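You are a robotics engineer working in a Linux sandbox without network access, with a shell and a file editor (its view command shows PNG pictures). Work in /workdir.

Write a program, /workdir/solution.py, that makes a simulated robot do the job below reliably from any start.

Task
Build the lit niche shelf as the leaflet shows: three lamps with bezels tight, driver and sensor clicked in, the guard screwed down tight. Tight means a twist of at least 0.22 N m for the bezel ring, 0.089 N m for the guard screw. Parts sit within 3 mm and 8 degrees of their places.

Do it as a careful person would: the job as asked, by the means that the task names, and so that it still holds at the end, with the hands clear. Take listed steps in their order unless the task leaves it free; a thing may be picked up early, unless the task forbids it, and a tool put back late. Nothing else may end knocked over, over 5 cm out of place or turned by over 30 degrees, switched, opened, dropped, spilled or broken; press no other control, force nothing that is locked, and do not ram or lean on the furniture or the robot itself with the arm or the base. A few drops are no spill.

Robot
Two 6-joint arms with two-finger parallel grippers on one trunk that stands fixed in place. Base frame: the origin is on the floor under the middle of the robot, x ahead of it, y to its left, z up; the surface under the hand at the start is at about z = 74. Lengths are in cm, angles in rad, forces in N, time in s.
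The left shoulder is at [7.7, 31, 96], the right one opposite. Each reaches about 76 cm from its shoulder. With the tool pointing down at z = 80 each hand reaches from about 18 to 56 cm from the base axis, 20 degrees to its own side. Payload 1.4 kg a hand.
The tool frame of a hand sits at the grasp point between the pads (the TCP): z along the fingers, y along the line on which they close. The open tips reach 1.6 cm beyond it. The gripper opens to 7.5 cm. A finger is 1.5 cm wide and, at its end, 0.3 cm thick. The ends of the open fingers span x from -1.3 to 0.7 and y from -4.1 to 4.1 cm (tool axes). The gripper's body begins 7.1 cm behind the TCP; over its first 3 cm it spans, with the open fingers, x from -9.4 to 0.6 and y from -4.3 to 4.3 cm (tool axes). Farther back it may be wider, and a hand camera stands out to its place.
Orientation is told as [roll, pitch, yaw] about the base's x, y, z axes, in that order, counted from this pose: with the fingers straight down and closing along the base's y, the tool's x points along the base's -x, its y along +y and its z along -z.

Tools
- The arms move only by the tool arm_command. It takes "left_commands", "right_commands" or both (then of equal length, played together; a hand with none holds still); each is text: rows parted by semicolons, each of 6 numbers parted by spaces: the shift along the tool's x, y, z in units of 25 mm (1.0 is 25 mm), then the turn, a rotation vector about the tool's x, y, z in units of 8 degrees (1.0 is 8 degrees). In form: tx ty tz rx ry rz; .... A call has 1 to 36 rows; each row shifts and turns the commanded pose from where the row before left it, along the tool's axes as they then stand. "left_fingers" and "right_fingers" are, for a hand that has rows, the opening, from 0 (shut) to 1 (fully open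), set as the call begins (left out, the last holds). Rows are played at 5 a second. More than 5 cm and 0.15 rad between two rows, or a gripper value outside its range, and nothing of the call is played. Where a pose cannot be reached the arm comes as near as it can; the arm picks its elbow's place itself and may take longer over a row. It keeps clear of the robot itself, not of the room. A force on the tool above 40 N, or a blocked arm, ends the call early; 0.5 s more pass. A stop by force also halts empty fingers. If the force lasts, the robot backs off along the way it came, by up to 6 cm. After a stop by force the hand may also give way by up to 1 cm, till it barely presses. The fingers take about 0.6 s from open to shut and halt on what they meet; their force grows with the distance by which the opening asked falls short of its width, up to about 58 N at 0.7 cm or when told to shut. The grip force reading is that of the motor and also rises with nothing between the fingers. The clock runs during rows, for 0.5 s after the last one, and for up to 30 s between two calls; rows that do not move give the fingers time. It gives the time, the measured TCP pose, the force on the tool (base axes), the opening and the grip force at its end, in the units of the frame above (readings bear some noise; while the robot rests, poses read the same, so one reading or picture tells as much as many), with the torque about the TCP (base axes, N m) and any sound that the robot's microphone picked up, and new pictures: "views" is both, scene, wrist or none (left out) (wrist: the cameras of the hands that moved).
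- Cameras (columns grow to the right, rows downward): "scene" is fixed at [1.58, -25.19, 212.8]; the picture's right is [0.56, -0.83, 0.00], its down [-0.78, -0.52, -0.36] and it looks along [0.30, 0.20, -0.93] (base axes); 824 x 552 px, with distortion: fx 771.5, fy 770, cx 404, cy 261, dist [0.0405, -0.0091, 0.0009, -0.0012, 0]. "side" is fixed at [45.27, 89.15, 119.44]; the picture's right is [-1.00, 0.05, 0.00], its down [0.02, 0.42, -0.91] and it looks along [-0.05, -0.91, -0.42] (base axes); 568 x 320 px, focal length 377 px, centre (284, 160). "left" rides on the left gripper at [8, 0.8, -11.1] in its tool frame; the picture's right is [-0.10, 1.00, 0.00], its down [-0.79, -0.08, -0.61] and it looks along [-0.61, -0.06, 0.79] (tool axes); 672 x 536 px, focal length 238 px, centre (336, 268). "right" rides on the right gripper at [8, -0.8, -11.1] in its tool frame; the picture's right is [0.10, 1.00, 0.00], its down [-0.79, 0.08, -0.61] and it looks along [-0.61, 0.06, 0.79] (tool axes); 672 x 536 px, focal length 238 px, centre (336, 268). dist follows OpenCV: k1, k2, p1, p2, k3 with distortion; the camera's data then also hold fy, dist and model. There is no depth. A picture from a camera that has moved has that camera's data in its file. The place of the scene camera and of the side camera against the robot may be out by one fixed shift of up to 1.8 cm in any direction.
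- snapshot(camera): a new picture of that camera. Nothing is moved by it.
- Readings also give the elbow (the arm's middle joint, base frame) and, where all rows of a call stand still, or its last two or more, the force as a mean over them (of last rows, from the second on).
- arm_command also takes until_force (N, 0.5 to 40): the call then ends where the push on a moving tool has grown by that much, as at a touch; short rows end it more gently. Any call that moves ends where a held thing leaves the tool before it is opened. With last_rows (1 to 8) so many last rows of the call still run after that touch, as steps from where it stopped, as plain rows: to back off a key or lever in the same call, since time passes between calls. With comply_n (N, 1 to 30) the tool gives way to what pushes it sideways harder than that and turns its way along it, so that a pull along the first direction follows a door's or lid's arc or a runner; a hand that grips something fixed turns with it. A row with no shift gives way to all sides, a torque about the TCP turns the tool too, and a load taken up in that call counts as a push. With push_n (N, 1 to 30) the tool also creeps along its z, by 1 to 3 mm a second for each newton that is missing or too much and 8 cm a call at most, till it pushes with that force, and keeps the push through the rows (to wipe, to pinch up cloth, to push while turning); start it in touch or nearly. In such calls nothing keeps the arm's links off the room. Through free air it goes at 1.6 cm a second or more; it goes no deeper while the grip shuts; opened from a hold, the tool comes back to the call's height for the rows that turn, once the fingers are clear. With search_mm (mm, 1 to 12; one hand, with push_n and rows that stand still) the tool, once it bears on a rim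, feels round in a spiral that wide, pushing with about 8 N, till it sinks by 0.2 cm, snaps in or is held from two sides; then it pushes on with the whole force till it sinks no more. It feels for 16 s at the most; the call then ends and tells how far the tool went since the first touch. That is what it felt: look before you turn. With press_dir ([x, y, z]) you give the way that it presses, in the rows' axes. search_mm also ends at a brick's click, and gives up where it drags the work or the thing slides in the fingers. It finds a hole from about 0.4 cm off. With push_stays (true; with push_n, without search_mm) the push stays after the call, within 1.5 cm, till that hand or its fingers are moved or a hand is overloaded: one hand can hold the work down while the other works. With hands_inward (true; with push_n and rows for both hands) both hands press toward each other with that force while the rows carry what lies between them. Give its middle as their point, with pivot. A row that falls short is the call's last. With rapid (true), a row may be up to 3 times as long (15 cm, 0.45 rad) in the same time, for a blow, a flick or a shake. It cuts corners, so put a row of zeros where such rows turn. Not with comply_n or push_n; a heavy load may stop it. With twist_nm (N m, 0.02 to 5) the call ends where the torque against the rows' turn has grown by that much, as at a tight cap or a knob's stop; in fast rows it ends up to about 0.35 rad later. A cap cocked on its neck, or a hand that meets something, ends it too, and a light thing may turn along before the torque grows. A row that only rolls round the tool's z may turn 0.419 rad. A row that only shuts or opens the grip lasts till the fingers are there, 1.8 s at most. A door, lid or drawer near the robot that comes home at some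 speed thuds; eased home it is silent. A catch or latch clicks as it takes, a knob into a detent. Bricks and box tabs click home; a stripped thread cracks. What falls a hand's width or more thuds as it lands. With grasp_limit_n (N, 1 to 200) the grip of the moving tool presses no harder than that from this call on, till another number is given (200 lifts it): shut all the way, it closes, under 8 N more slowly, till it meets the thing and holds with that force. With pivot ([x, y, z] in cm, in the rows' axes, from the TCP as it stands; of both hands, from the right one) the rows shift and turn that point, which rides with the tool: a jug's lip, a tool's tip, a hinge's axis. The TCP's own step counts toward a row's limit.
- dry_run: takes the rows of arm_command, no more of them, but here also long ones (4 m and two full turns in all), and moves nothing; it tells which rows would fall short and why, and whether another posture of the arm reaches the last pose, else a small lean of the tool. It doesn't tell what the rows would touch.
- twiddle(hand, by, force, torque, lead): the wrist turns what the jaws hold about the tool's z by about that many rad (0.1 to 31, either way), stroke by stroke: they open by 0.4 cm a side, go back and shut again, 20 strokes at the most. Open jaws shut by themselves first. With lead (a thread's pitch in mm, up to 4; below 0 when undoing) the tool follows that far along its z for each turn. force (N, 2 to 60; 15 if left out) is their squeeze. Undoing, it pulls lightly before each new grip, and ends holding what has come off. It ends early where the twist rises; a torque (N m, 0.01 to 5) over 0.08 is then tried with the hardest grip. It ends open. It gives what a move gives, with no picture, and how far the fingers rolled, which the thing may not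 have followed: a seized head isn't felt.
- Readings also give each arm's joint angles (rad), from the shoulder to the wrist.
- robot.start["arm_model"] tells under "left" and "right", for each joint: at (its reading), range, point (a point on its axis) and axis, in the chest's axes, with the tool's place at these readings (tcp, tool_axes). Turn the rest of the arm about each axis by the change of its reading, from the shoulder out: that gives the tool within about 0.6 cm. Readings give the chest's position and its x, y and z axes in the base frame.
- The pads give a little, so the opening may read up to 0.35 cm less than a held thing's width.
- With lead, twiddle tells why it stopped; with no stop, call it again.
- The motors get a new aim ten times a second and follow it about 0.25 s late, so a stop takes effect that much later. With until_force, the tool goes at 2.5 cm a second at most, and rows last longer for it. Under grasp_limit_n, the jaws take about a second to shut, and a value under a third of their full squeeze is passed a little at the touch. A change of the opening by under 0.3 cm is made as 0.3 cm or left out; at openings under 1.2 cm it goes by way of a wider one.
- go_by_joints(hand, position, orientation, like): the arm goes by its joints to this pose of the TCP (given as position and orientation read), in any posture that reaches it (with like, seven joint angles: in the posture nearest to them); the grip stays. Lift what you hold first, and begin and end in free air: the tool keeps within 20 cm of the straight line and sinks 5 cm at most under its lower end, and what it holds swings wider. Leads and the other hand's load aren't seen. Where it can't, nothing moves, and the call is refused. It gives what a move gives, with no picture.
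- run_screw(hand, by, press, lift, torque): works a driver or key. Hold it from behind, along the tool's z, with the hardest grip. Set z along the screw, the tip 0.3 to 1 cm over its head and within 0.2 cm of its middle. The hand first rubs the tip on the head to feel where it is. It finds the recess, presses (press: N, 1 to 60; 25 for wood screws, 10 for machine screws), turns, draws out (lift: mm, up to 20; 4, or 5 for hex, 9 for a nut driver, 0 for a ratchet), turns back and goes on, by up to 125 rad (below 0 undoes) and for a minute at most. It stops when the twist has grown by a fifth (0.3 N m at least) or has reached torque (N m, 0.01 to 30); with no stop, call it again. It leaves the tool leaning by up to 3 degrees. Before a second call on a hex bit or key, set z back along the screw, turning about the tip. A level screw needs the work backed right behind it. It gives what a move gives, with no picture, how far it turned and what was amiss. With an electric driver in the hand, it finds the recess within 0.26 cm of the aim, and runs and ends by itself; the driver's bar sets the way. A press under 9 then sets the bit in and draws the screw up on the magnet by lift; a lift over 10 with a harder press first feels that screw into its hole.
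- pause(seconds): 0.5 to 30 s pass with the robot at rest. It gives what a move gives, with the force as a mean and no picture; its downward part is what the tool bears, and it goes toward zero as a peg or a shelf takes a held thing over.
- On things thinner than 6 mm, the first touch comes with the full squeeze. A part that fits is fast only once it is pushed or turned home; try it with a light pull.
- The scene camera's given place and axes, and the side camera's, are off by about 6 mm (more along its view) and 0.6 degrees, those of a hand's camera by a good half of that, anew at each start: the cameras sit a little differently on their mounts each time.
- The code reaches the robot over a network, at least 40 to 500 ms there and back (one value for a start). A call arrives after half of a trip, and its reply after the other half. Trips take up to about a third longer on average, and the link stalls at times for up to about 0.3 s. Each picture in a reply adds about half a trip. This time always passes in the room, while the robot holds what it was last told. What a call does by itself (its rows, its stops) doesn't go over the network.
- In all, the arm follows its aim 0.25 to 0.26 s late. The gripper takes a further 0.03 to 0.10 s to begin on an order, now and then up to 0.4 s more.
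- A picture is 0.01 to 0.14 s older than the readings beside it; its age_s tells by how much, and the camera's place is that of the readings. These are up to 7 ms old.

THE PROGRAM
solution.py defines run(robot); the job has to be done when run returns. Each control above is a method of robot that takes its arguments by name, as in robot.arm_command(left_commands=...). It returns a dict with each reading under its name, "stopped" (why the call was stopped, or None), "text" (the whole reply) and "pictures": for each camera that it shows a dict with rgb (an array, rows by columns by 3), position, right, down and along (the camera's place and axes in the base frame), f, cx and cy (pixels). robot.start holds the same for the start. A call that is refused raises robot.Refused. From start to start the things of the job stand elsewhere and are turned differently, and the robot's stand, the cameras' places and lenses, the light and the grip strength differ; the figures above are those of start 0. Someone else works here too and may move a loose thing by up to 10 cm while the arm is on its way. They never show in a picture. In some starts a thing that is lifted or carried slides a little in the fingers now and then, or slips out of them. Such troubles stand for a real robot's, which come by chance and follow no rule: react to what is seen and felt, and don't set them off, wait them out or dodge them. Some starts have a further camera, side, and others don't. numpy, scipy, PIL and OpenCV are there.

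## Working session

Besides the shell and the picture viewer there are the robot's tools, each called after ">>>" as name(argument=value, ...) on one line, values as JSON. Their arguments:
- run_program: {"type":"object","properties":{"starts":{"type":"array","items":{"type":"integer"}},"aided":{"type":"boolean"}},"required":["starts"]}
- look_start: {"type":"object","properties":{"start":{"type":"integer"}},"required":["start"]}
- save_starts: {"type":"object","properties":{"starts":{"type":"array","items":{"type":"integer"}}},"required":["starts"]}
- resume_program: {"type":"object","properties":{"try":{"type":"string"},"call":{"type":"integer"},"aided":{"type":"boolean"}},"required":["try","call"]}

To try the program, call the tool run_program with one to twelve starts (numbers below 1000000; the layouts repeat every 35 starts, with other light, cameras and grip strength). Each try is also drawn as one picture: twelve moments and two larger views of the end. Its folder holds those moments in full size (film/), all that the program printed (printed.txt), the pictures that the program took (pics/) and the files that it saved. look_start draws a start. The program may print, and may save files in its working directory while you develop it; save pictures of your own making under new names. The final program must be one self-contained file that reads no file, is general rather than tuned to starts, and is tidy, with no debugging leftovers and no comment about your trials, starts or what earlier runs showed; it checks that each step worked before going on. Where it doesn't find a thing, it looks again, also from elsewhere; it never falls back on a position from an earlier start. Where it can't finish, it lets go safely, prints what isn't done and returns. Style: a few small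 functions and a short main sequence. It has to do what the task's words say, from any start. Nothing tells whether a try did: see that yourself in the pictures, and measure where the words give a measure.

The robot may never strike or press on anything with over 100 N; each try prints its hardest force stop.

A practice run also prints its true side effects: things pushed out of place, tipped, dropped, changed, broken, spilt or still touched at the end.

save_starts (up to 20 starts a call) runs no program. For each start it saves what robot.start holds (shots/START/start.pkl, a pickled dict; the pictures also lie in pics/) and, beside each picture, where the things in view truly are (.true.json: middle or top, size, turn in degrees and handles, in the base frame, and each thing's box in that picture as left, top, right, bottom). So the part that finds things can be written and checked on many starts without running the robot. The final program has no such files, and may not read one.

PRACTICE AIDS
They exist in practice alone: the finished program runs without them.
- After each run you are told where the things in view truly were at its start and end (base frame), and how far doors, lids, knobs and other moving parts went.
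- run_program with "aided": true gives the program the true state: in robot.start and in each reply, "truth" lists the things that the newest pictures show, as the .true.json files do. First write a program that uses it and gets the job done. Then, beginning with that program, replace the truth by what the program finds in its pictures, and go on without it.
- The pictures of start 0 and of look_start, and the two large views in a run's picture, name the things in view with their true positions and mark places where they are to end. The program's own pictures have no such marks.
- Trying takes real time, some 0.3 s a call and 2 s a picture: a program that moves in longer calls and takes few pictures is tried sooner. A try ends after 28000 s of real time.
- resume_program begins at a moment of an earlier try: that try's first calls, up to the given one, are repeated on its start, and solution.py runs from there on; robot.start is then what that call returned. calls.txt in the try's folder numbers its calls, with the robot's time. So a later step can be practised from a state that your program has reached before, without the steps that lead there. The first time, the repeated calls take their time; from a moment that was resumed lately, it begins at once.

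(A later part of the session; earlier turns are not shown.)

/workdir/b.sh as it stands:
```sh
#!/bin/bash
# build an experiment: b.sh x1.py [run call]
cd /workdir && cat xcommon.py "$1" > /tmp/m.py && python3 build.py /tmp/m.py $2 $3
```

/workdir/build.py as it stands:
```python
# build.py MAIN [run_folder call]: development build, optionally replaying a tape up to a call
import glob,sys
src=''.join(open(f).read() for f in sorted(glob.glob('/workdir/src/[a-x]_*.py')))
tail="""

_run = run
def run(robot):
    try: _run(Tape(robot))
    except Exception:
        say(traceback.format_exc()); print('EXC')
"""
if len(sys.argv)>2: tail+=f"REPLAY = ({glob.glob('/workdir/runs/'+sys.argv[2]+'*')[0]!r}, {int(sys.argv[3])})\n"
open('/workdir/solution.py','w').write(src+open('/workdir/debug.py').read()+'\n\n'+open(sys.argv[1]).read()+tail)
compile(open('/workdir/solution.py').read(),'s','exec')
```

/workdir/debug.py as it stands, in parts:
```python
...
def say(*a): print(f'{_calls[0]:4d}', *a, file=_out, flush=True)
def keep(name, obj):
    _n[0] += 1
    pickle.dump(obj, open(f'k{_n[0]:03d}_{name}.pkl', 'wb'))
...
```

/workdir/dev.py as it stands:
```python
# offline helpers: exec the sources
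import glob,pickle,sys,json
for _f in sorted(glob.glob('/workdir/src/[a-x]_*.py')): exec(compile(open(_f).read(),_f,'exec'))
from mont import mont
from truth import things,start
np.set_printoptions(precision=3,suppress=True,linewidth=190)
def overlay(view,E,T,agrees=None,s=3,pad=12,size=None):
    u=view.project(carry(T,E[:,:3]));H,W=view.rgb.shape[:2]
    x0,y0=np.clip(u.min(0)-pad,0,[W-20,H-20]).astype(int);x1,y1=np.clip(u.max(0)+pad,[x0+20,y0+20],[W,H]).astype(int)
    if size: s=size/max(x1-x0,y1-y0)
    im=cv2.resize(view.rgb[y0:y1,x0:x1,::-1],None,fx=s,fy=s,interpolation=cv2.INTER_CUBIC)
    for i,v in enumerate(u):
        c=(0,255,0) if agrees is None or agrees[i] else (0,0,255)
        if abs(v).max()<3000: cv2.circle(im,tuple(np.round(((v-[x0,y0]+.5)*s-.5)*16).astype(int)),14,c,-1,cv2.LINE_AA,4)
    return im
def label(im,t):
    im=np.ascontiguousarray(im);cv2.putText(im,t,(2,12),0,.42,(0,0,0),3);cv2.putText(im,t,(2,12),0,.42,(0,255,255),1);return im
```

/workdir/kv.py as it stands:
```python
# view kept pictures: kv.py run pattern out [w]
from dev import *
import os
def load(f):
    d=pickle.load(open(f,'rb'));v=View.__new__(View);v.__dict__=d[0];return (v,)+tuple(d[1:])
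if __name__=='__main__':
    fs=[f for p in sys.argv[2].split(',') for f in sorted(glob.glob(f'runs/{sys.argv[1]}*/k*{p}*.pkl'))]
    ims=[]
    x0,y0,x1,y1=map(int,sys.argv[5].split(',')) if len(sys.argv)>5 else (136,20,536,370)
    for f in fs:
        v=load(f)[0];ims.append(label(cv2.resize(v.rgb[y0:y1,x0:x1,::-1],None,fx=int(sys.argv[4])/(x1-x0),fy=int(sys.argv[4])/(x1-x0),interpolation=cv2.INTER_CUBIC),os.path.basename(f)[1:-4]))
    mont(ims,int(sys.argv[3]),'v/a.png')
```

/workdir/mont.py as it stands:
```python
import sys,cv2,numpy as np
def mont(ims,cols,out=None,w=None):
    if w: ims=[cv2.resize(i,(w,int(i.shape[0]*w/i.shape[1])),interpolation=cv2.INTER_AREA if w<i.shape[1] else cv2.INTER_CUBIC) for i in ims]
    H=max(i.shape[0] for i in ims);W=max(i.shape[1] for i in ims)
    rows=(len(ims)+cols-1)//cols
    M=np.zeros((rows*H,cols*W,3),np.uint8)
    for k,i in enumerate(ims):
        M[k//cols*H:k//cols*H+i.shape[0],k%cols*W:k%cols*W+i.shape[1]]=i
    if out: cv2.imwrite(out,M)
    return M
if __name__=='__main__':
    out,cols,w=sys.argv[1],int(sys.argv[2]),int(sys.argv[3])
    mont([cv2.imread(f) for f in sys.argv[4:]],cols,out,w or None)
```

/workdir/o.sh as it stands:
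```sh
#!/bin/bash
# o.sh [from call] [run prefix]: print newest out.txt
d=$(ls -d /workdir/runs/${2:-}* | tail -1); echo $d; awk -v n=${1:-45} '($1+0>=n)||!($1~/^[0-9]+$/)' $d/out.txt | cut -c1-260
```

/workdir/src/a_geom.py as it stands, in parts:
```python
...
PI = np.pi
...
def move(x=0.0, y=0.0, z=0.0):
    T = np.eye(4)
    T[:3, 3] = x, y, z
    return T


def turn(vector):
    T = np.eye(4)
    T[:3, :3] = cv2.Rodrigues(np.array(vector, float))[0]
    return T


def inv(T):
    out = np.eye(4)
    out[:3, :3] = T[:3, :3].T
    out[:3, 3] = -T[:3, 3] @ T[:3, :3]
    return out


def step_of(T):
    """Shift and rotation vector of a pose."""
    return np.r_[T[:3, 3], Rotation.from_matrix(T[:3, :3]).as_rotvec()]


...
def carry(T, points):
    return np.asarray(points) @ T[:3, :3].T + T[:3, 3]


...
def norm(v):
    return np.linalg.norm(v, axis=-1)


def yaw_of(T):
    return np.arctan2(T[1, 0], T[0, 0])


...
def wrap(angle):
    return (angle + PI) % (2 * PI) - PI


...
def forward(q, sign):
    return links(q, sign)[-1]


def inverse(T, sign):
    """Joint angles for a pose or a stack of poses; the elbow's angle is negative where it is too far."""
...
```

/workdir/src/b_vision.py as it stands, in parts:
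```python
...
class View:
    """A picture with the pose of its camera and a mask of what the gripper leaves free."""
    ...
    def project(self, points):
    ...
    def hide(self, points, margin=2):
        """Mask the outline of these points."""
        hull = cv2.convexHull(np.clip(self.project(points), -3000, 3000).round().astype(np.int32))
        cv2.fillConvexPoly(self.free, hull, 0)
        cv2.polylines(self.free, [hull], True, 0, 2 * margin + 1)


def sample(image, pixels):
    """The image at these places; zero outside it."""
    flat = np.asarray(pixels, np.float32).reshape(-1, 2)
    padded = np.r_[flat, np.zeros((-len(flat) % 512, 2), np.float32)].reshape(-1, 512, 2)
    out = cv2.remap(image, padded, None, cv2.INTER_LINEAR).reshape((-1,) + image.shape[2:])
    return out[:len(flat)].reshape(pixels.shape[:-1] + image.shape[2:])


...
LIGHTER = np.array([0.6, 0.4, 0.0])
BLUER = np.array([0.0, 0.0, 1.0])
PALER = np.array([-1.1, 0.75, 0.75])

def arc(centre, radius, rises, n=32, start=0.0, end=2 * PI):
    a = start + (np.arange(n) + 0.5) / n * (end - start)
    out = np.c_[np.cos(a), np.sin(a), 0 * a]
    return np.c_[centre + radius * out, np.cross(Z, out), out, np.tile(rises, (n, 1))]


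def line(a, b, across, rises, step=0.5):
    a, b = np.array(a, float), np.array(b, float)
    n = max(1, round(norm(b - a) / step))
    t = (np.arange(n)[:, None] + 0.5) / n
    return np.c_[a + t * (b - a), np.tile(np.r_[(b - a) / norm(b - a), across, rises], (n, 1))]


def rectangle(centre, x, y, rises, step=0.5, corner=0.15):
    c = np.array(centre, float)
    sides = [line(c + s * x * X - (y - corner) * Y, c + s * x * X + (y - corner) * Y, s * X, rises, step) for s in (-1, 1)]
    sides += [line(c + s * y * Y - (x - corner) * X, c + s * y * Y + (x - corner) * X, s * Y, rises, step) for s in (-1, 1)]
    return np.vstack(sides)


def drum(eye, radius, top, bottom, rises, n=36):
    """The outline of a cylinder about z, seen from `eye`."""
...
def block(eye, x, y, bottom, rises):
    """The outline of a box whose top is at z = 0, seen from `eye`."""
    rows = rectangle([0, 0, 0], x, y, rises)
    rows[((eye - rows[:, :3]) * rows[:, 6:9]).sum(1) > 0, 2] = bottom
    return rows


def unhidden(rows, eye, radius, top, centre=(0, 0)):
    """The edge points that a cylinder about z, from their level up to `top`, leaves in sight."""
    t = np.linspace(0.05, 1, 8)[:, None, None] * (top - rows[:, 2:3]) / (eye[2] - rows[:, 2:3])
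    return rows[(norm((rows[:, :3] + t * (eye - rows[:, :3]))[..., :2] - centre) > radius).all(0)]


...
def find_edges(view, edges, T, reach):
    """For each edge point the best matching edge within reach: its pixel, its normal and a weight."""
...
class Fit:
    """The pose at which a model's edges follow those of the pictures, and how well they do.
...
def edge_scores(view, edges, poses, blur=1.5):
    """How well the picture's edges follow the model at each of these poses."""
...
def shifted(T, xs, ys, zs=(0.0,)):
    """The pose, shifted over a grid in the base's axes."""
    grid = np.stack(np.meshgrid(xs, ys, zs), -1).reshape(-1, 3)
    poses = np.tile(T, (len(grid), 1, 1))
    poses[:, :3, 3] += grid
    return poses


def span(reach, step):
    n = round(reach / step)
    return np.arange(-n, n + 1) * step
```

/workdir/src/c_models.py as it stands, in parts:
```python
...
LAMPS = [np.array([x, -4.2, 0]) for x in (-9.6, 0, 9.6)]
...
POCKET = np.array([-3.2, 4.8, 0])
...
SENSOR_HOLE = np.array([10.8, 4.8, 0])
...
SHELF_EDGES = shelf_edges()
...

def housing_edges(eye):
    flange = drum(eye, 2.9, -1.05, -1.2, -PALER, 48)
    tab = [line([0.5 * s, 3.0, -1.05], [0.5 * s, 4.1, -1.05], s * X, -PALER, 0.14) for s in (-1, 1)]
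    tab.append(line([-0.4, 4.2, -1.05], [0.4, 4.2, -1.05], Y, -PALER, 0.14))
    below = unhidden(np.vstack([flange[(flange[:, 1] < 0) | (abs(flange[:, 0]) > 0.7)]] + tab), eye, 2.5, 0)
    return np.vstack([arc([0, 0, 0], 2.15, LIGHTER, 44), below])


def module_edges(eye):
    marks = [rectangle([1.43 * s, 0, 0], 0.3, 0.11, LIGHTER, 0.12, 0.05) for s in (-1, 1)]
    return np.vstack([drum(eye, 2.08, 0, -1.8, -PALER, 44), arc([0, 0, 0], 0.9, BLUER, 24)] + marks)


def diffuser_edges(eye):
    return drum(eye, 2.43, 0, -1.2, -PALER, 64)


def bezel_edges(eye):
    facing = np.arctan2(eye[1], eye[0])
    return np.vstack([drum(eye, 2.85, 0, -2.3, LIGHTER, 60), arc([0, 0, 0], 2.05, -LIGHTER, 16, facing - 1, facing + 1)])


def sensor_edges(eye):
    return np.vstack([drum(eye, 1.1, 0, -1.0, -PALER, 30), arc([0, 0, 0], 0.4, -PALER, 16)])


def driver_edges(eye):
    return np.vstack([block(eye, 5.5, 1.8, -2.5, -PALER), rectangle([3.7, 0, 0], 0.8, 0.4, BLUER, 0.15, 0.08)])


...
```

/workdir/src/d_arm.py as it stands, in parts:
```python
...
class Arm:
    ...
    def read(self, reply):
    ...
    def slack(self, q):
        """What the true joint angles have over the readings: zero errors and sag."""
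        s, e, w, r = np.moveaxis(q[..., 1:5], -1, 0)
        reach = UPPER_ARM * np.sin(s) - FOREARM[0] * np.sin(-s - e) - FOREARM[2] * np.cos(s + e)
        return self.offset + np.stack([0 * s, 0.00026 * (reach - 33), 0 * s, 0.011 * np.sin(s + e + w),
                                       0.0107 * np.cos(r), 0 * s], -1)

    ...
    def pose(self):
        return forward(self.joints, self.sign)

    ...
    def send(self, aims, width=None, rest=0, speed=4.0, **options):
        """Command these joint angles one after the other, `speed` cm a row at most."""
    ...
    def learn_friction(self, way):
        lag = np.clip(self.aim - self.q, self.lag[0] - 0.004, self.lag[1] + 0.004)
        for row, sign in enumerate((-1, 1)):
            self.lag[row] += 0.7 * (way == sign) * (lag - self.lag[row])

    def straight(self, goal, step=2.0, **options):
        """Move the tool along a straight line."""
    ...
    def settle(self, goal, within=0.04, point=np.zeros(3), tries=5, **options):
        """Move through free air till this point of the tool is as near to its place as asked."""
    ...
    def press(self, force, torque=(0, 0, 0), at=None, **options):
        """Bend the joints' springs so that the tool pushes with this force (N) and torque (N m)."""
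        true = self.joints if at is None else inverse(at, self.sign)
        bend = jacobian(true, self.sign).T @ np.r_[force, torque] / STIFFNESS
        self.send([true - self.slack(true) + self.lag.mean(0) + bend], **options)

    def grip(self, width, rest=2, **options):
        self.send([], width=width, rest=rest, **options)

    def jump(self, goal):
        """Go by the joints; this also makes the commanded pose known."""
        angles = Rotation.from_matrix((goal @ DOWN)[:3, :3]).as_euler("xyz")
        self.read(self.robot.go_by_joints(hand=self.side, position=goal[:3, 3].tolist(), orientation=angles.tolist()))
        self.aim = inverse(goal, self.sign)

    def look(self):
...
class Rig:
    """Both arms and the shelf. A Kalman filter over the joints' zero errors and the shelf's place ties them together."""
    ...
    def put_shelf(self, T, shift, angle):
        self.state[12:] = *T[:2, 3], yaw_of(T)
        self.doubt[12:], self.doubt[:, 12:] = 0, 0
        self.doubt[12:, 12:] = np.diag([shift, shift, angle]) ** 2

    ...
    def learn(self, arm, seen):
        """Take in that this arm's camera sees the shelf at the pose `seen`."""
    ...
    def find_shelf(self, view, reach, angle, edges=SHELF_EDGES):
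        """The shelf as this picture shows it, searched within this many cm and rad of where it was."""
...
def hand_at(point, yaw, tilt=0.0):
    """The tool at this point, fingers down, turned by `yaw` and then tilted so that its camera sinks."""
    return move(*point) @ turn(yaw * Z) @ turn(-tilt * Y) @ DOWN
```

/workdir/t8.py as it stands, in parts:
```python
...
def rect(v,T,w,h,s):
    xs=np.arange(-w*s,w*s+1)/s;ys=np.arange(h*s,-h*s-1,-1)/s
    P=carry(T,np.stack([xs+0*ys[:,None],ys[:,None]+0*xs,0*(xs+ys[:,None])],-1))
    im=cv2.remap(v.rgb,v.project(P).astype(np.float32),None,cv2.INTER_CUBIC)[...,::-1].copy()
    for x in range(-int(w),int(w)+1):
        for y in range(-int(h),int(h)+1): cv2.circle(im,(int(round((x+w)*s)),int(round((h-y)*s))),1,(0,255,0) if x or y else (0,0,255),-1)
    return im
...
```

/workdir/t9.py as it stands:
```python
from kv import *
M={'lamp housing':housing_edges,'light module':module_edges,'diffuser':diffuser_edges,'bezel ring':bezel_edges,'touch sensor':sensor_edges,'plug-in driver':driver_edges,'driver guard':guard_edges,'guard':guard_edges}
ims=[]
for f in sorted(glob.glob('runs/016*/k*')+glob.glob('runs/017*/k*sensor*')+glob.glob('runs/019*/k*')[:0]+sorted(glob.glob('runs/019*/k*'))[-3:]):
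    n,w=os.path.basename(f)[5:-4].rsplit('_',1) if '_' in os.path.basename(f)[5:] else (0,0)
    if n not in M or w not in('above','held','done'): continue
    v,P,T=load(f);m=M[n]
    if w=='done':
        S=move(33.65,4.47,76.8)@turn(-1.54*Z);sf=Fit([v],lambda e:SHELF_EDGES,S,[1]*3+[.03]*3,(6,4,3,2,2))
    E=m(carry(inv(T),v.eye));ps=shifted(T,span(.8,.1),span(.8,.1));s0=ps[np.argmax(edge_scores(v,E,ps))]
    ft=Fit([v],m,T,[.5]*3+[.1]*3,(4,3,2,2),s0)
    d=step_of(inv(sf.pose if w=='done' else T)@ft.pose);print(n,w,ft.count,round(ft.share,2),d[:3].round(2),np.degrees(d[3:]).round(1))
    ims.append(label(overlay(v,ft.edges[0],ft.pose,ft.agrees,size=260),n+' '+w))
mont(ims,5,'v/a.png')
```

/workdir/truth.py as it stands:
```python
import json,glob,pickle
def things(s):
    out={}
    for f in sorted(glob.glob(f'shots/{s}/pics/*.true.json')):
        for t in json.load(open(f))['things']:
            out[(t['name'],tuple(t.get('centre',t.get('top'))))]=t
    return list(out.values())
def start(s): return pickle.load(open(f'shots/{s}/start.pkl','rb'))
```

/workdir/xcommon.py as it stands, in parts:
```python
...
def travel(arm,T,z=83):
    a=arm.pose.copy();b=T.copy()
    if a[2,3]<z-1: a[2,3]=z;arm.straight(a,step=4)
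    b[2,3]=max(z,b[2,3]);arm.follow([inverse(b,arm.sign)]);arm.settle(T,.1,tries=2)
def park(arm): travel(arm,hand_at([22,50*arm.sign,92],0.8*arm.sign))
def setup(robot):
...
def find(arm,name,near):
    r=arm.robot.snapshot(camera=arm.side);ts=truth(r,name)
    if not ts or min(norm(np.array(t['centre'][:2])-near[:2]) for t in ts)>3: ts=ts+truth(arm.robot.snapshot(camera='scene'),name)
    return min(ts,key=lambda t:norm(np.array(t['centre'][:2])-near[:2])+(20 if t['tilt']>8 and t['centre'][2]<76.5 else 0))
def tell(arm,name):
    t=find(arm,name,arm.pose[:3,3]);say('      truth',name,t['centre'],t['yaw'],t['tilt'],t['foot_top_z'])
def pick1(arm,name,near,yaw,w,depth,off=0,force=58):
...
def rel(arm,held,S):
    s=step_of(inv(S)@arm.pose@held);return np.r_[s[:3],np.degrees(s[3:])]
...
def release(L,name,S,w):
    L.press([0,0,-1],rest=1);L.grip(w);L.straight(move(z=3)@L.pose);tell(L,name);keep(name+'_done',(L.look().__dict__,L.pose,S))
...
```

View /workdir/v/a.png

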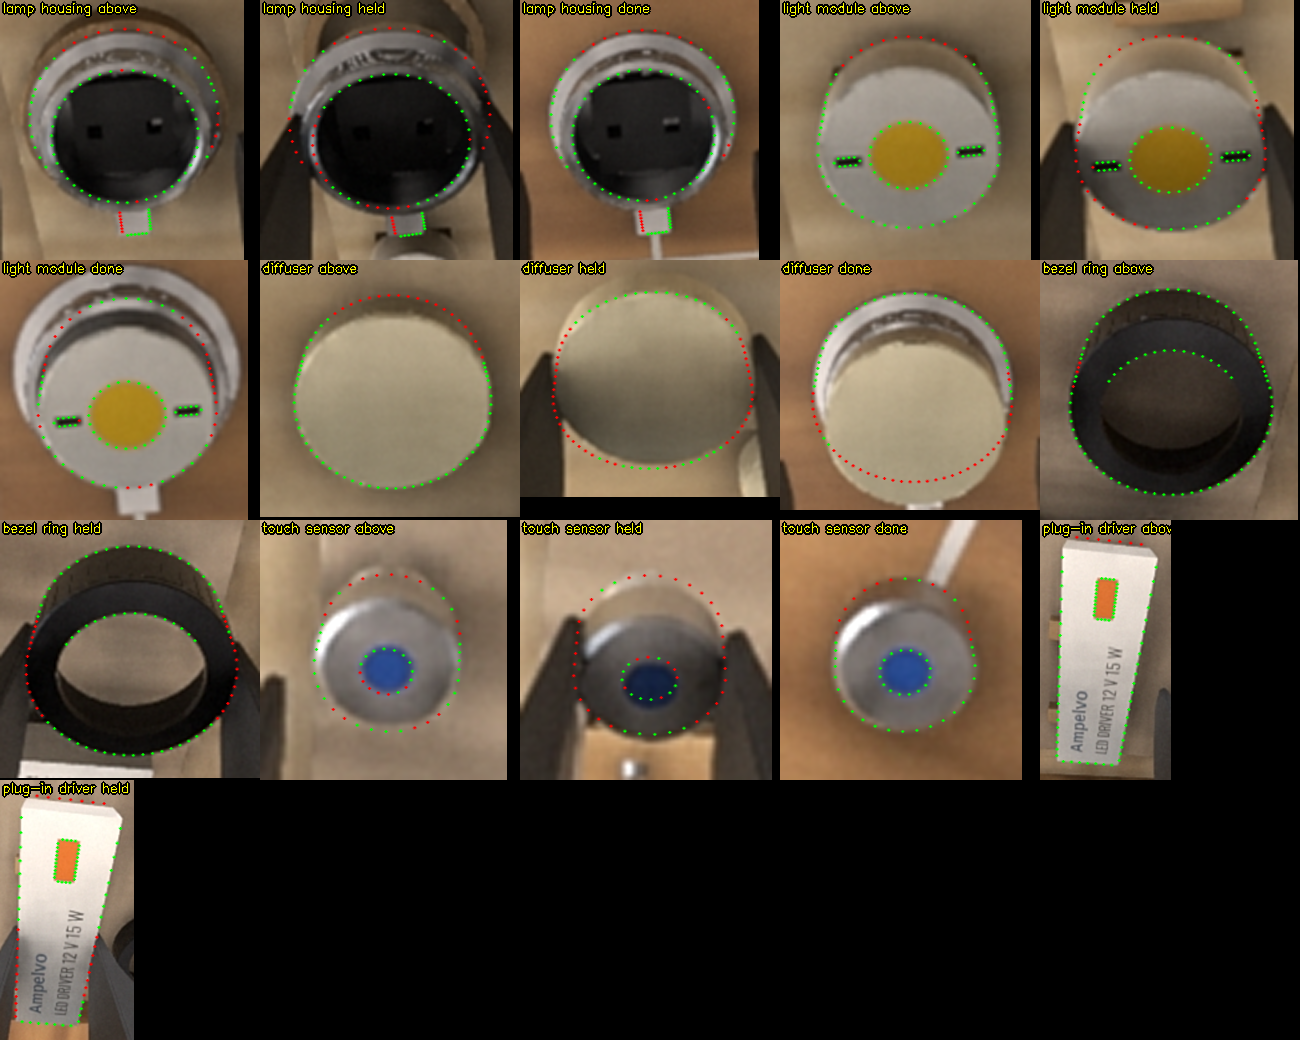

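```bash
cd /workdir && cat > t10.py <<'E'
from kv import *
def back(v,u,T):
    d=np.c_[(u-v.centre)/v.focal,np.ones(len(u))]@v.pose[:3,:3].T@T[:3,:3];e=carry(inv(T),v.eye)
    return e+d*(-e[2]/d[:,2:3])
def circle(v,T,r,rises,c=(0,0),a=(0,2*PI),reach=4):
    c=np.array(c,float)
    for k in range(3):
        E=arc(np.r_[c,0],r,rises,60,*a);u,_,w,seen=find_edges(v,E,T,reach if k==0 else 2);p=back(v,u,T)[:,:2];ok=w>0.3
        for _ in range(3):
            x=np.linalg.lstsq(np.c_[2*p[ok],np.ones(ok.sum())],(p[ok]**2).sum(1),rcond=None)[0];c=x[:2];r=np.sqrt(x[2]+c@c);e=norm(p-c)-r;ok=(w>.3)&(abs(e)<max(.03,2*e[ok].std()))
    return f'c={c.round(3)} r={r:.3f} n={ok.sum()} sd={e[ok].std():.3f}'
def shelf(v,S=move(33.65,4.47,76.8)@turn(-1.54*Z)): return Fit([v],lambda e:SHELF_EDGES,S,[1]*3+[.03]*3,(6,4,3,2,2)).pose
if __name__=='__main__':
  for run in ('014','015','016'):
    A=lambda p:load(sorted(glob.glob(f'runs/{run}*/k*{p}*'))[-1])[0]
    v=A('housing_done');S=shelf(v)@move(*LAMPS[1])
    print('rim in',circle(v,S@move(z=1.2),2.1,LIGHTER));print('rim out',circle(v,S@move(z=1.2),2.4,-PALER,a=(.3,2.8)))
    print('flange',circle(v,S@move(z=.15),2.9,-PALER,a=(2.8,6.6)))
    v=A('module_done');S=shelf(v)@move(*LAMPS[1])
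    print('module',circle(v,S@move(z=2.1),2.03,-PALER),circle(v,S@move(z=2.1),.88,BLUER),circle(v,S@move(z=2.1),2.03,-LIGHTER))
    if run=='016':
        v=A('diffuser_done');S=shelf(v)@move(*LAMPS[1]);print('diff',circle(v,S@move(z=2.4),2.35,-PALER),circle(v,S@move(z=2.4),2.35,-LIGHTER))
  run='017';v=A('sensor_done');S=shelf(v)@move(*SENSOR_HOLE);print('sensor',circle(v,S@move(z=1),1.08,-PALER),circle(v,S@move(z=1),.38,-PALER),circle(v,S@move(z=1),.38,LIGHTER))
  from t8 import rect
  run='016';v=A('housing_done');S=shelf(v)@move(*LAMPS[1]);a=rect(v,S@move(z=.15),4.5,4.5,60);v=A('module_done');S=shelf(v)@move(*LAMPS[1]);b=rect(v,S@move(z=2.1),2.5,2.5,108)
  mont([a,b],2,'v/a.png')
E
python3 t10.py
```

```text
rim in c=[ 0.065 -0.004] r=2.152 n=56 sd=0.052
rim out c=[0.129 0.207] r=2.285 n=49 sd=0.032
flange c=[0.06  0.043] r=2.904 n=60 sd=0.011
module c=[-0.046  0.002] r=2.091 n=44 sd=0.013 c=[-0.064  0.038] r=0.871 n=60 sd=0.005 c=[-0.045 -0.004] r=2.087 n=43 sd=0.013
rim in c=[ 0.012 -0.03 ] r=2.106 n=50 sd=0.018
rim out c=[0.086 0.187] r=2.307 n=46 sd=0.038
flange c=[0.017 0.095] r=2.911 n=60 sd=0.012
module c=[0.01  0.059] r=2.105 n=42 sd=0.013 c=[0.002 0.086] r=0.872 n=60 sd=0.007 c=[0.013 0.055] r=2.099 n=46 sd=0.013
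rim in c=[ 0.028 -0.035] r=2.107 n=52 sd=0.022
rim out c=[0.104 0.22 ] r=2.290 n=46 sd=0.030
flange c=[0.047 0.078] r=2.909 n=60 sd=0.012
module c=[0.016 0.039] r=2.089 n=44 sd=0.018 c=[-0.007  0.076] r=0.872 n=60 sd=0.006 c=[0.016 0.033] r=2.086 n=49 sd=0.021
diff c=[-0.053  0.119] r=2.417 n=42 sd=0.017 c=[-0.047  0.121] r=2.416 n=46 sd=0.018
sensor c=[ 0.047 -0.029] r=1.091 n=49 sd=0.014 c=[-0.012  0.025] r=0.365 n=60 sd=0.009 c=[-0.01   0.014] r=0.377 n=60 sd=0.006
```

View /workdir/v/a.png

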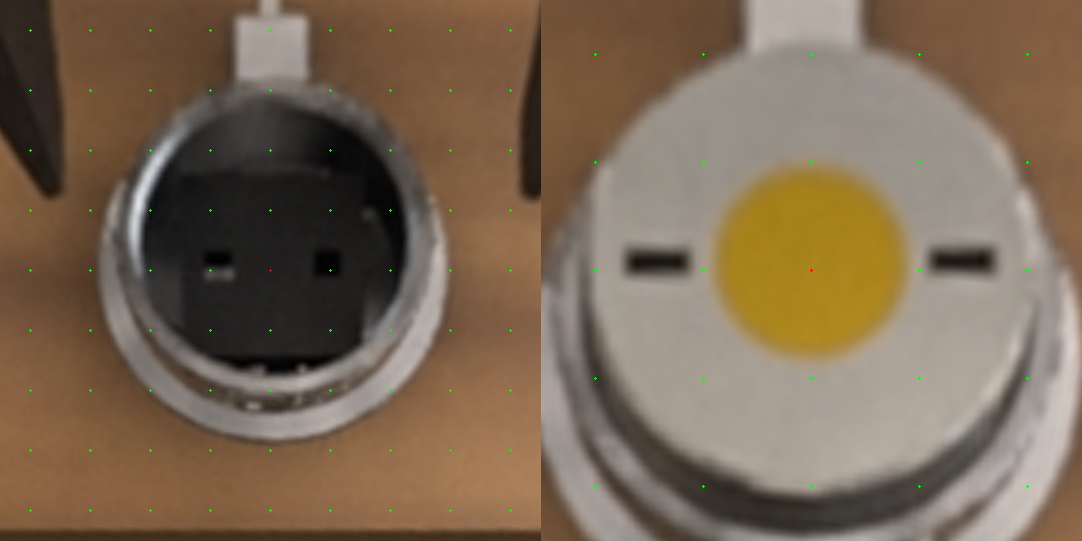

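```bash
cd /workdir && python3 - <<'E'
s=open('src/c_models.py').read()
a=s.index('def housing_edges');b=s.index('def bezel_edges')
s=s[:a]+'''def housing_edges(eye):
    tab = [line([0.6 * s, 3.0, -1], [0.6 * s, 4.1, -1], s * X, -PALER, 0.14) for s in (-1, 1)]
    tab.append(line([-0.45, 4.2, -1], [0.45, 4.2, -1], Y, -PALER, 0.14))
    flange = arc([0, 0, -1], 2.9, -PALER, 48, PI / 2 + 0.25, 2.5 * PI - 0.25)
    return np.vstack([arc([0, 0, 0], 2.13, LIGHTER, 44), unhidden(np.vstack([flange] + tab), eye, 2.6, 0)])


def module_edges(eye):
    marks = [rectangle([1.405 * s, 0, 0.01], 0.3, 0.11, LIGHTER, 0.12, 0.05) for s in (-1, 1)]
    return np.vstack([arc([0, 0, 0], 2.08, -PALER, 44), arc([0, 0, 0.03], 0.87, BLUER, 24)] + marks)


def diffuser_edges(eye):
    return arc([0, 0, 0], 2.41, -PALER, 64)


'''+s[b:]
s=s.replace("drum(eye, 1.1, 0, -1.0, -PALER, 30), arc([0, 0, 0], 0.4, -PALER, 16)","arc([0, 0, 0], 1.09, -PALER, 28), arc([0, 0, 0.03], 0.37, -PALER, 16)")
s=s.replace("block(eye, 5.5, 1.8, -2.5, -PALER)","rectangle([0, 0, 0], 5.5, 1.8, -PALER)")
open('src/c_models.py','w').write(s)
E
python3 t9.py; cat > t11.py <<'E'
from dev import *
for cam in ('scene','left','right'):
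    out=[]
    for s in range(35):
        v=View(start(s)['pictures'][cam]);P=np.array([[x,y,74.] for x in range(32,66) for y in range(-55,56,2)])
        u=v.project(P);c=sample(v.image,u);ok=(c.sum(1)>0)&((u[:,1]<230)|(cam=='scene'))
        c=c[ok];c=c[c.sum(1)>250];m=np.median(c/c[:,1:2],0);out.append([m[0],m[2],np.median(c[:,1])])
    out=np.array(out);print(cam,out.mean(0),out.std(0),out.min(0),out.max(0))
E
python3 t11.py
```

```text
lamp housing above 87 0.93 [-0.31  0.17 -0.21] [ 1.9 -0.8  0.3]
lamp housing held 62 0.79 [ 0.03  0.17 -0.13] [0.9 0.7 0.9]
lamp housing done 89 0.93 [ 0.03 -4.12  0.99] [ 1.1 -0.8  0.4]
light module above 81 0.92 [-0.28  0.08  0.03] [-1.7  0.  -0.1]
light module held 68 0.96 [0.01 0.07 0.06] [1.2 1.  0.4]
light module done 79 0.9 [-0.01 -4.24  2.3 ] [-1.3  0.6  0.4]
diffuser above 60 0.94 [-0.24  0.04  0.03] [-0.5  1.5  0. ]
diffuser held 30 0.68 [ 0.08  0.01 -0.09] [-0.7 -3.3 -0. ]
diffuser done 48 0.75 [-0.05 -4.12  2.46] [0.5 0.9 0.1]
bezel ring above 87 0.95 [-0.04  0.3   0.02] [-1.  -0.5  0. ]
bezel ring held 64 0.94 [-0.02  0.28  0.  ] [-0.9 -0.1 -0. ]
touch sensor above 35 0.8 [0.52 0.39 0.22] [-1.2  2.5 -0. ]
touch sensor held 17 0.59 [0.09 0.   0.06] [-0.9  2.   0. ]
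touch sensor done 37 0.84 [10.81  4.85  0.91] [-2.9  0.9 -0.1]
plug-in driver above 77 0.92 [0.09 0.11 0.28] [-0.6  0.2  0.2]
plug-in driver held 57 0.89 [0.04 0.01 0.22] [-0.2 -0.1  0.4]
scene [  1.125   0.814 147.043] [0.032 0.025 9.183] [  1.019   0.774 125.657] [  1.185   0.888 162.771]
left [  1.141   0.796 137.443] [ 0.039  0.023 13.747] [  1.031   0.748 119.254] [  1.217   0.851 170.212]
right [  1.13    0.816 148.704] [ 0.024  0.016 12.264] [  1.081   0.784 124.632] [  1.183   0.844 174.367]
```

```bash
cd /workdir && sed -i 's/PALER = np.array(\[-1.1,/PALER = np.array([-1.15,/' src/b_vision.py && cat >> xcommon.py <<'E'
MODEL={'lamp housing':housing_edges,'light module':module_edges,'diffuser':diffuser_edges,'bezel ring':bezel_edges,'touch sensor':sensor_edges,'plug-in driver':driver_edges,'driver guard':guard_edges}
def refit(v,m,T,spread,axes=None,r=.8):
    E=m(carry(inv(T),v.eye));ps=shifted(T,span(r,.1),span(r,.1));return Fit([v],m,T,spread,(4,3,2,2),ps[np.argmax(edge_scores(v,E,ps))],axes)
def pick2(arm,name,near,yaw,w,depth,at=(0,0,0)):
  for _ in range(3):
    try:
        arm.grip(w);near=np.array(near)
        for _ in range(4):
            travel(arm,hand_at([*near[:2],81],yaw));t=find(arm,name,near)
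            if norm(near[:2]-t['centre'][:2])<1: break
            near=np.array(t['centre']);say('moved',near)
        P=move(*t['centre'][:2],t['foot_top_z'][1])@turn(np.radians(t['yaw'])*Z)
        G=lambda:hand_at(carry(P,at)+(1.55-depth)*Z,yaw_of(P)+wrap(2*(yaw-yaw_of(P)))/2)
        arm.settle(move(z=2)@G(),.1);f=refit(arm.look(),MODEL[name],P,[.5]*3+[.05]*3);say('seen',f.share,step_of(inv(P)@f.pose));P=f.pose
        arm.settle(G(),.06);arm.grip(0,rest=6,grasp_limit_n=12);arm.grip(0,rest=3,grasp_limit_n=58)
        held=inv(arm.pose)@P;held[1,3]=0;arm.straight(move(z=4)@arm.pose)
        return see_held(arm,arm.look(),name,held)
    except Trouble as e: say('retry',e)
def see_held(arm,v,name,held):
    f=refit(v,MODEL[name],arm.pose@held,[.3,.03,.3,.01,.1,.05],arm.pose,.4);h=inv(arm.pose)@f.pose;say('held',f.share,step_of(inv(held)@h),h[:3,3]);return h
def put2(rig,arm,held,Sl,h,name,half):
    S=rig.shelf@Sl;travel(arm,move(z=h+1)@S@inv(held));arm.settle(move(z=h)@S@inv(held),.1)
    for k in range(2):
        v=arm.look();held=see_held(arm,v,name,held);keep(name+'_hover',(v.__dict__,arm.pose,arm.pose@held))
        v.hide(carry(arm.pose@held,[[a*half[0],b*half[1],c*half[2]] for a in(-1,1) for b in(-1,1) for c in(0,-1)]))
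        f=rig.find_shelf(v,1.2,.03);S=f.pose@Sl;say('shelf',f.count,f.share,step_of(inv(rig.shelf)@f.pose),'rel',rel(arm,held,S));rig.learn(arm,f.pose)
        S=arm.pose@inv(v.pose@inv(arm.mount))@S
        arm.settle(move(z=h)@S@inv(held),.04)
    a=rel(arm,held,S);arm.straight(move(z=-.6)@S@inv(held),step=.5,rest=1);say(a,rel(arm,held,S),arm.force);tell(arm,name)
    return held,S
def drag(rig,R,d):
    G=hand_at(carry(rig.shelf,[0,.7,.55]),yaw_of(rig.shelf)+PI)
    R.grip(6.5);travel(R,move(z=2.5)@G,83);R.settle(G,.1);R.grip(0,rest=6,grasp_limit_n=12);R.grip(0,rest=3,grasp_limit_n=58)
    held=inv(R.pose)@rig.shelf;R.straight(move(*d)@R.pose,step=.5,rest=1)
    R.press([0,0,0],rest=1);S=R.pose@held;R.grip(6.5);R.straight(move(z=5)@R.pose);rig.put_shelf(S,1,.1)
    f=rig.find_shelf(R.look(),1.2,.06);rig.learn(R,f.pose)
E
cat > x5.py <<'E'
def run(robot):
    rig=setup(robot);QUIET.update(['settle','learn']);L,R=rig.arms;st=robot.start
    drag(rig,R,[-7,-1,0]);n='plug-in driver'
    held=pick2(R,n,[34,-20.8],PI/2,5.5,.8,(2.5,0,0))
    held,S=put2(rig,R,held,move(*POCKET)@move(z=1),3.3,n,(5.6,1.9,3.2))
    for f in (5,10,15,20,25,30): R.press([0,0,-f],rest=2);say('press',f,rel(R,held,S),R.force);tell(R,n)
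    release(R,n,S,5.5);n='driver guard'
    held=pick2(R,n,[41.2,-25.5],PI/2,5.8,1.0)
    held,S=put2(rig,R,held,move(*POCKET)@move(z=1.3),1.8,n,(8.2,2.2,1.3));release(R,n,S,5.8)
    for k,(p,y) in enumerate([([48,-38,77.5],0),([46,-33,77.5],1.2),([46,-41,78],-1.2)]):
        travel(R,hand_at(p,y));keep('screws',(R.look().__dict__,R.pose))
E
./b.sh x5.py
```

```text
(no output)
```

>>> run_program(starts=[16], aided=true)

```text
start 16: the program ran to its end; ended at 110 s after 66 calls; force stops 0; side effects: niche supply is still touched; picture: runs/020_start16/film.png
truly, at the start (base frame, cm): niche shelf middle [33.7, 4.5, 75.4], turned -88.0 degrees; lamp housing middle [27.3, 47.6, 76.2], turned -90.0 degrees; light module middle [38.0, 45.5, 76.1], turned 177.0 degrees; diffuser middle [52.2, 43.3, 75.1], turned -137.0 degrees; lamp housing middle [27.3, 38.7, 76.2], turned -90.0 degrees; light module middle [37.1, 38.7, 76.2], turned -90.0 degrees; diffuser middle [45.1, 38.7, 75.5], turned -90.0 degrees; lamp housing middle [27.4, 29.7, 76.2], turned -90.0 degrees; light module middle [37.1, 29.7, 76.2], turned -90.0 degrees; diffuser middle [49.3, 26.3, 75.2], turned -125.0 degrees; driver guard middle [41.2, -25.5, 75.5], turned -89.0 degrees; bezel ring middle [26.0, -17.0, 76.0], turned -90.0 degrees; bezel ring middle [26.0, -26.0, 76.0], turned -90.0 degrees; bezel ring middle [27.9, -34.4, 76.0], turned -167.0 degrees; plug-in driver middle [34.0, -20.8, 76.6], turned -90.0 degrees; touch sensor middle [41.3, -37.6, 76.0], turned -137.0 degrees
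truly, at the end (base frame, cm): niche shelf middle [28.8, 4.3, 75.4], turned -88.0 degrees; lamp housing middle [27.3, 47.6, 76.2], turned -90.0 degrees; light module middle [38.0, 45.5, 76.1], turned 177.0 degrees; diffuser middle [52.2, 43.3, 75.1], turned -137.0 degrees; lamp housing middle [27.3, 38.7, 76.2], turned -90.0 degrees; light module middle [37.1, 38.7, 76.2], turned -90.0 degrees; diffuser middle [45.1, 38.7, 75.5], turned -90.0 degrees; lamp housing middle [27.4, 29.7, 76.2], turned -90.0 degrees; light module middle [37.1, 29.7, 76.2], turned -90.0 degrees; diffuser middle [49.3, 26.3, 75.2], turned -125.0 degrees; driver guard middle [41.2, -25.5, 75.5], turned -90.0 degrees; bezel ring middle [26.0, -17.0, 76.0], turned -90.0 degrees; bezel ring middle [26.0, -26.0, 76.0], turned -90.0 degrees; bezel ring middle [27.9, -34.4, 76.0], turned -167.0 degrees; plug-in driver middle [37.2, -7.9, 80.9], turned -88.0 degrees; touch sensor middle [41.3, -37.6, 76.0], turned -137.0 degrees
EXC
```

```bash
cd /workdir && ./o.sh 37
```

```text
/workdir/runs/020_start16
  37    settle [ 0.01 -0.12  0.13]
  37 [ 0.92  0.16 -0.41  0.26  2.19 -2.12 -0.59  1.1  -1.78  2.09 -0.39 -3.11] [33.64  4.47 -1.54]
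  58 seen 0.9761904761904762 [ 0.41  0.15  0.23  0.01 -0.    0.  ]
  65 held 0.9558823529411765 [ 0.02 -0.03 -0.08 -0.   -0.    0.01] [ 2.43 -0.03  0.96]
  66    ! 110.0 right ['right hand out of reach, approached as far as the arm can: row 5 (row 5: joint 6 at its end (1 is at the shoulder); short by 2.3 cm and 0.0 rad)']
  66 Traceback (most recent call last):
  File "solution.py", line 783, in run
    try: _run(Tape(robot))
         ~~~~^^^^^^^^^^^^^
  File "solution.py", line 772, in run
    held,S=put2(rig,R,held,move(*POCKET)@move(z=1),3.3,n,(5.6,1.9,3.2))
           ~~~~^^^^^^^^^^^^^^^^^^^^^^^^^^^^^^^^^^^^^^^^^^^^^^^^^^^^^^^^
  File "solution.py", line 753, in put2
    S=rig.shelf@Sl;travel(arm,move(z=h+1)@S@inv(held));arm.settle(move(z=h)@S@inv(held),.1)
                   ~~~~~~^^^^^^^^^^^^^^^^^^^^^^^^^^^^^
  File "solution.py", line 667, in travel
    b[2,3]=max(z,b[2,3]);arm.follow([inverse(b,arm.sign)]);arm.settle(T,.1,tries=2)
                         ~~~~~~~~~~^^^^^^^^^^^^^^^^^^^^^^^
  File "solution.py", line 497, in follow
    self.send(aims, **options)
    ~~~~~~~~~^^^^^^^^^^^^^^^^^
  File "solution.py", line 485, in send
    raise Trouble(f"the {self.side} arm was stopped")
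<run_path>.Trouble: the right arm was stopped
```

```bash
cd /workdir && sed -i 's/yaw_of(P)+wrap(2\*(yaw-yaw_of(P)))\/2)/yaw+wrap(2*(yaw_of(P)-yaw))\/2)/' xcommon.py && ./b.sh x5.py 020 55
```

```text
(no output)
```

>>> resume_program(try="runs/020_start16", call=55, aided=true)

```text
start 16: the program ran to its end; ended at 212 s after 106 calls; force stops 0; side effects: none; picture: runs/021_start16/film.png
truly, at the start (base frame, cm): niche shelf middle [33.7, 4.5, 75.4], turned -88.0 degrees; lamp housing middle [27.3, 47.6, 76.2], turned -90.0 degrees; light module middle [38.0, 45.5, 76.1], turned 177.0 degrees; diffuser middle [52.2, 43.3, 75.1], turned -137.0 degrees; lamp housing middle [27.3, 38.7, 76.2], turned -90.0 degrees; light module middle [37.1, 38.7, 76.2], turned -90.0 degrees; diffuser middle [45.1, 38.7, 75.5], turned -90.0 degrees; lamp housing middle [27.4, 29.7, 76.2], turned -90.0 degrees; light module middle [37.1, 29.7, 76.2], turned -90.0 degrees; diffuser middle [49.3, 26.3, 75.2], turned -125.0 degrees; driver guard middle [41.2, -25.5, 75.5], turned -89.0 degrees; bezel ring middle [26.0, -17.0, 76.0], turned -90.0 degrees; bezel ring middle [26.0, -26.0, 76.0], turned -90.0 degrees; bezel ring middle [27.9, -34.4, 76.0], turned -167.0 degrees; plug-in driver middle [34.0, -20.8, 76.6], turned -90.0 degrees; touch sensor middle [41.3, -37.6, 76.0], turned -137.0 degrees
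truly, at the end (base frame, cm): niche shelf middle [28.8, 4.3, 75.4], turned -88.0 degrees; lamp housing middle [27.3, 47.6, 76.2], turned -90.0 degrees; light module middle [38.0, 45.5, 76.1], turned 177.0 degrees; diffuser middle [52.2, 43.3, 75.1], turned -137.0 degrees; lamp housing middle [27.3, 38.7, 76.2], turned -90.0 degrees; light module middle [37.1, 38.7, 76.2], turned -90.0 degrees; diffuser middle [45.1, 38.7, 75.5], turned -90.0 degrees; lamp housing middle [27.4, 29.7, 76.2], turned -90.0 degrees; light module middle [37.1, 29.7, 76.2], turned -90.0 degrees; diffuser middle [49.3, 26.3, 75.2], turned -125.0 degrees; driver guard middle [33.5, 7.8, 78.0], turned -88.0 degrees; bezel ring middle [26.0, -17.0, 76.0], turned -90.0 degrees; bezel ring middle [26.0, -26.0, 76.0], turned -90.0 degrees; bezel ring middle [27.9, -34.4, 76.0], turned -167.0 degrees; plug-in driver middle [33.5, 7.7, 76.2], turned -88.0 degrees; touch sensor middle [41.3, -37.6, 76.0], turned -137.0 degrees
```

```bash
cd /workdir && ./o.sh 50
```

```text
/workdir/runs/021_start16
  60 seen 0.9166666666666666 [ 0.24  0.16  0.31 -0.    0.   -0.  ]
  69 held 0.8833333333333333 [-0.11  0.01 -0.08  0.    0.   -0.01] [-2.6  -0.01  0.86]
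  74 held 0.8833333333333333 [ 0.01  0.01  0.01  0.   -0.   -0.  ] [-2.59 -0.02  0.85]
  74 shelf 171 0.9243243243243243 [ 0.27  0.09 -0.03  0.01  0.   -0.  ] rel [-0.29 -0.09  3.23 -0.38 -0.49  0.29]
  80 held 0.8833333333333333 [ 0.    0.    0.01  0.   -0.   -0.  ] [-2.59 -0.02  0.84]
  80 shelf 168 0.9281767955801105 [ 0.12  0.07 -0.02  0.    0.01 -0.  ] rel [ 0.01 -0.09  3.25  0.21 -0.37  0.13]
  86 [ 0.03 -0.06  3.38 -0.12 -0.18 -0.01] [-0.05 -0.08  0.17 -0.07 -0.36  0.1 ] [-0.1 -1.6  2.8]
  87       truth plug-in driver [33.4, 7.7, 76.4] -88.0 0 [74.8, 78.0]
  88 press 5 [-0.04 -0.13  0.13 -0.18 -0.3   0.08] [-0.8 -2.9  2.5]
  89       truth plug-in driver [33.4, 7.7, 76.4] -88.0 0 [74.8, 77.9]
  90 press 10 [-0.08 -0.22  0.02 -0.52 -0.22  0.12] [-1.3 -3.2  7.6]
  91       truth plug-in driver [33.4, 7.7, 76.3] -88.0 0 [74.8, 77.9]
  92 press 15 [-0.11 -0.25 -0.09 -0.63 -0.16  0.12] [-1.2 -2.2 13.5]
  93       truth plug-in driver [33.4, 7.7, 76.3] -88.0 0 [74.8, 77.9]
  94    ! 135.3 right ['heard: snap']
  94 press 20 [-0.08 -0.29 -0.27 -0.68 -0.1   0.12] [-0.4 -1.4 17.9]
  95       truth plug-in driver [33.5, 7.7, 76.2] -88.0 0 [74.7, 77.8]
  96 press 25 [-0.11 -0.3  -0.36 -0.8  -0.15  0.11] [ 0.6  0.3 23.6]
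  97       truth plug-in driver [33.5, 7.7, 76.2] -88.0 0 [74.7, 77.8]
  98 press 30 [ 0.01 -0.24 -0.51 -0.92 -0.2   0.  ] [-1.5 -3.2 28.4]
  99       truth plug-in driver [33.5, 7.7, 76.2] -88.0 0 [74.7, 77.8]
 103       truth plug-in driver [33.5, 7.7, 76.2] -88.0 0 [74.7, 77.8]
 114 seen 0.7897727272727273 [ 0.29  0.02 -0.05 -0.01 -0.01 -0.01]
 123 held 0.738562091503268 [-0.02  0.   -0.04 -0.    0.    0.  ] [-0.04 -0.    0.4 ]
 130 held 0.8823529411764706 [-0.    0.01 -0.    0.    0.   -0.  ] [-0.04 -0.01  0.4 ]
 130 shelf 119 0.9083969465648855 [ 0.08 -0.05 -0.02  0.    0.   -0.  ] rel [-0.04  0.01  1.71 -0.12 -0.13  0.13]
 136 held 0.8169934640522876 [ 0. -0.  0.  0. -0. -0.] [-0.04 -0.    0.4 ]
 136 shelf 110 0.8527131782945736 [ 0.06  0.    0.    0.01  0.   -0.  ] rel [ 0.04 -0.11  1.6  -0.27 -0.39 -0.01]
 142 [-0.09  0.07  2.04  0.04  0.17  0.04] [-0.19  0.11  0.84  0.15  0.16  0.02] [3.1 4.7 5.5]
 143       truth driver guard [33.5, 7.8, 78.5] -88.0 0 [77.8, 79.1]
 147       truth driver guard [33.5, 7.8, 78.0] -88.0 4 [76.8, 79.3]
```

```bash
cd /workdir
python3 kv.py 021 screws 3 440 236,60,436,260; cat > x6.py <<'E'
def run(robot):
    rig=Rig(robot);QUIET.update(['settle','learn']);rng=np.random.default_rng(0);log=[]
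    for arm in rig.arms: arm.jump(hand_at([22,50*arm.sign,92],0.8*arm.sign))
    for arm in rig.arms:
      for p,yaw in (([32,4,86],-.3),([50,30,84],.2),([28,20,84],-1.5)):
        T=hand_at(np.array(p)*[1,arm.sign,1],yaw*arm.sign);travel(arm,T)
        for mode in ('lead','dither2','dither1','runup'):
            bias=arm.lag.mean(0).copy()
            for k in range(8):
                G=move(*rng.uniform(-.25,.25,3))@T;g=inverse(G,arm.sign);q0=arm.q;base=g-arm.slack(g)
                if mode=='lead': arm.learn_friction(arm.straight(G))
                elif mode=='runup':
                    arm.send([base+arm.lag[0]-.008,base+arm.lag[0]-.008,base+arm.lag[1]-.004,base+arm.lag[1]]);arm.learn_friction(np.ones(6))
                else:
                    h=(arm.lag[1]-arm.lag[0])/2;amps=[2.2,-1.9,1.6,-1.35,1.15,-1,.85,0] if mode=='dither2' else [3.5,-3.2,2.9,-2.6,2.3,-2,1.7,-1.4,1.1,-.8,0]
                    arm.send([base+bias+a*h for a in amps for _ in range(2 if mode=='dither2' else 1)]);bias+=.5*(base-arm.q)
                log.append((arm.side,tuple(p),mode,k,base,arm.aim,q0,arm.q,forward(arm.q,arm.sign)[:3,3]-forward(base,arm.sign)[:3,3]))
      park(arm)
    keep('log',log)
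E
./b.sh x6.py
```

```text
(no output)
```

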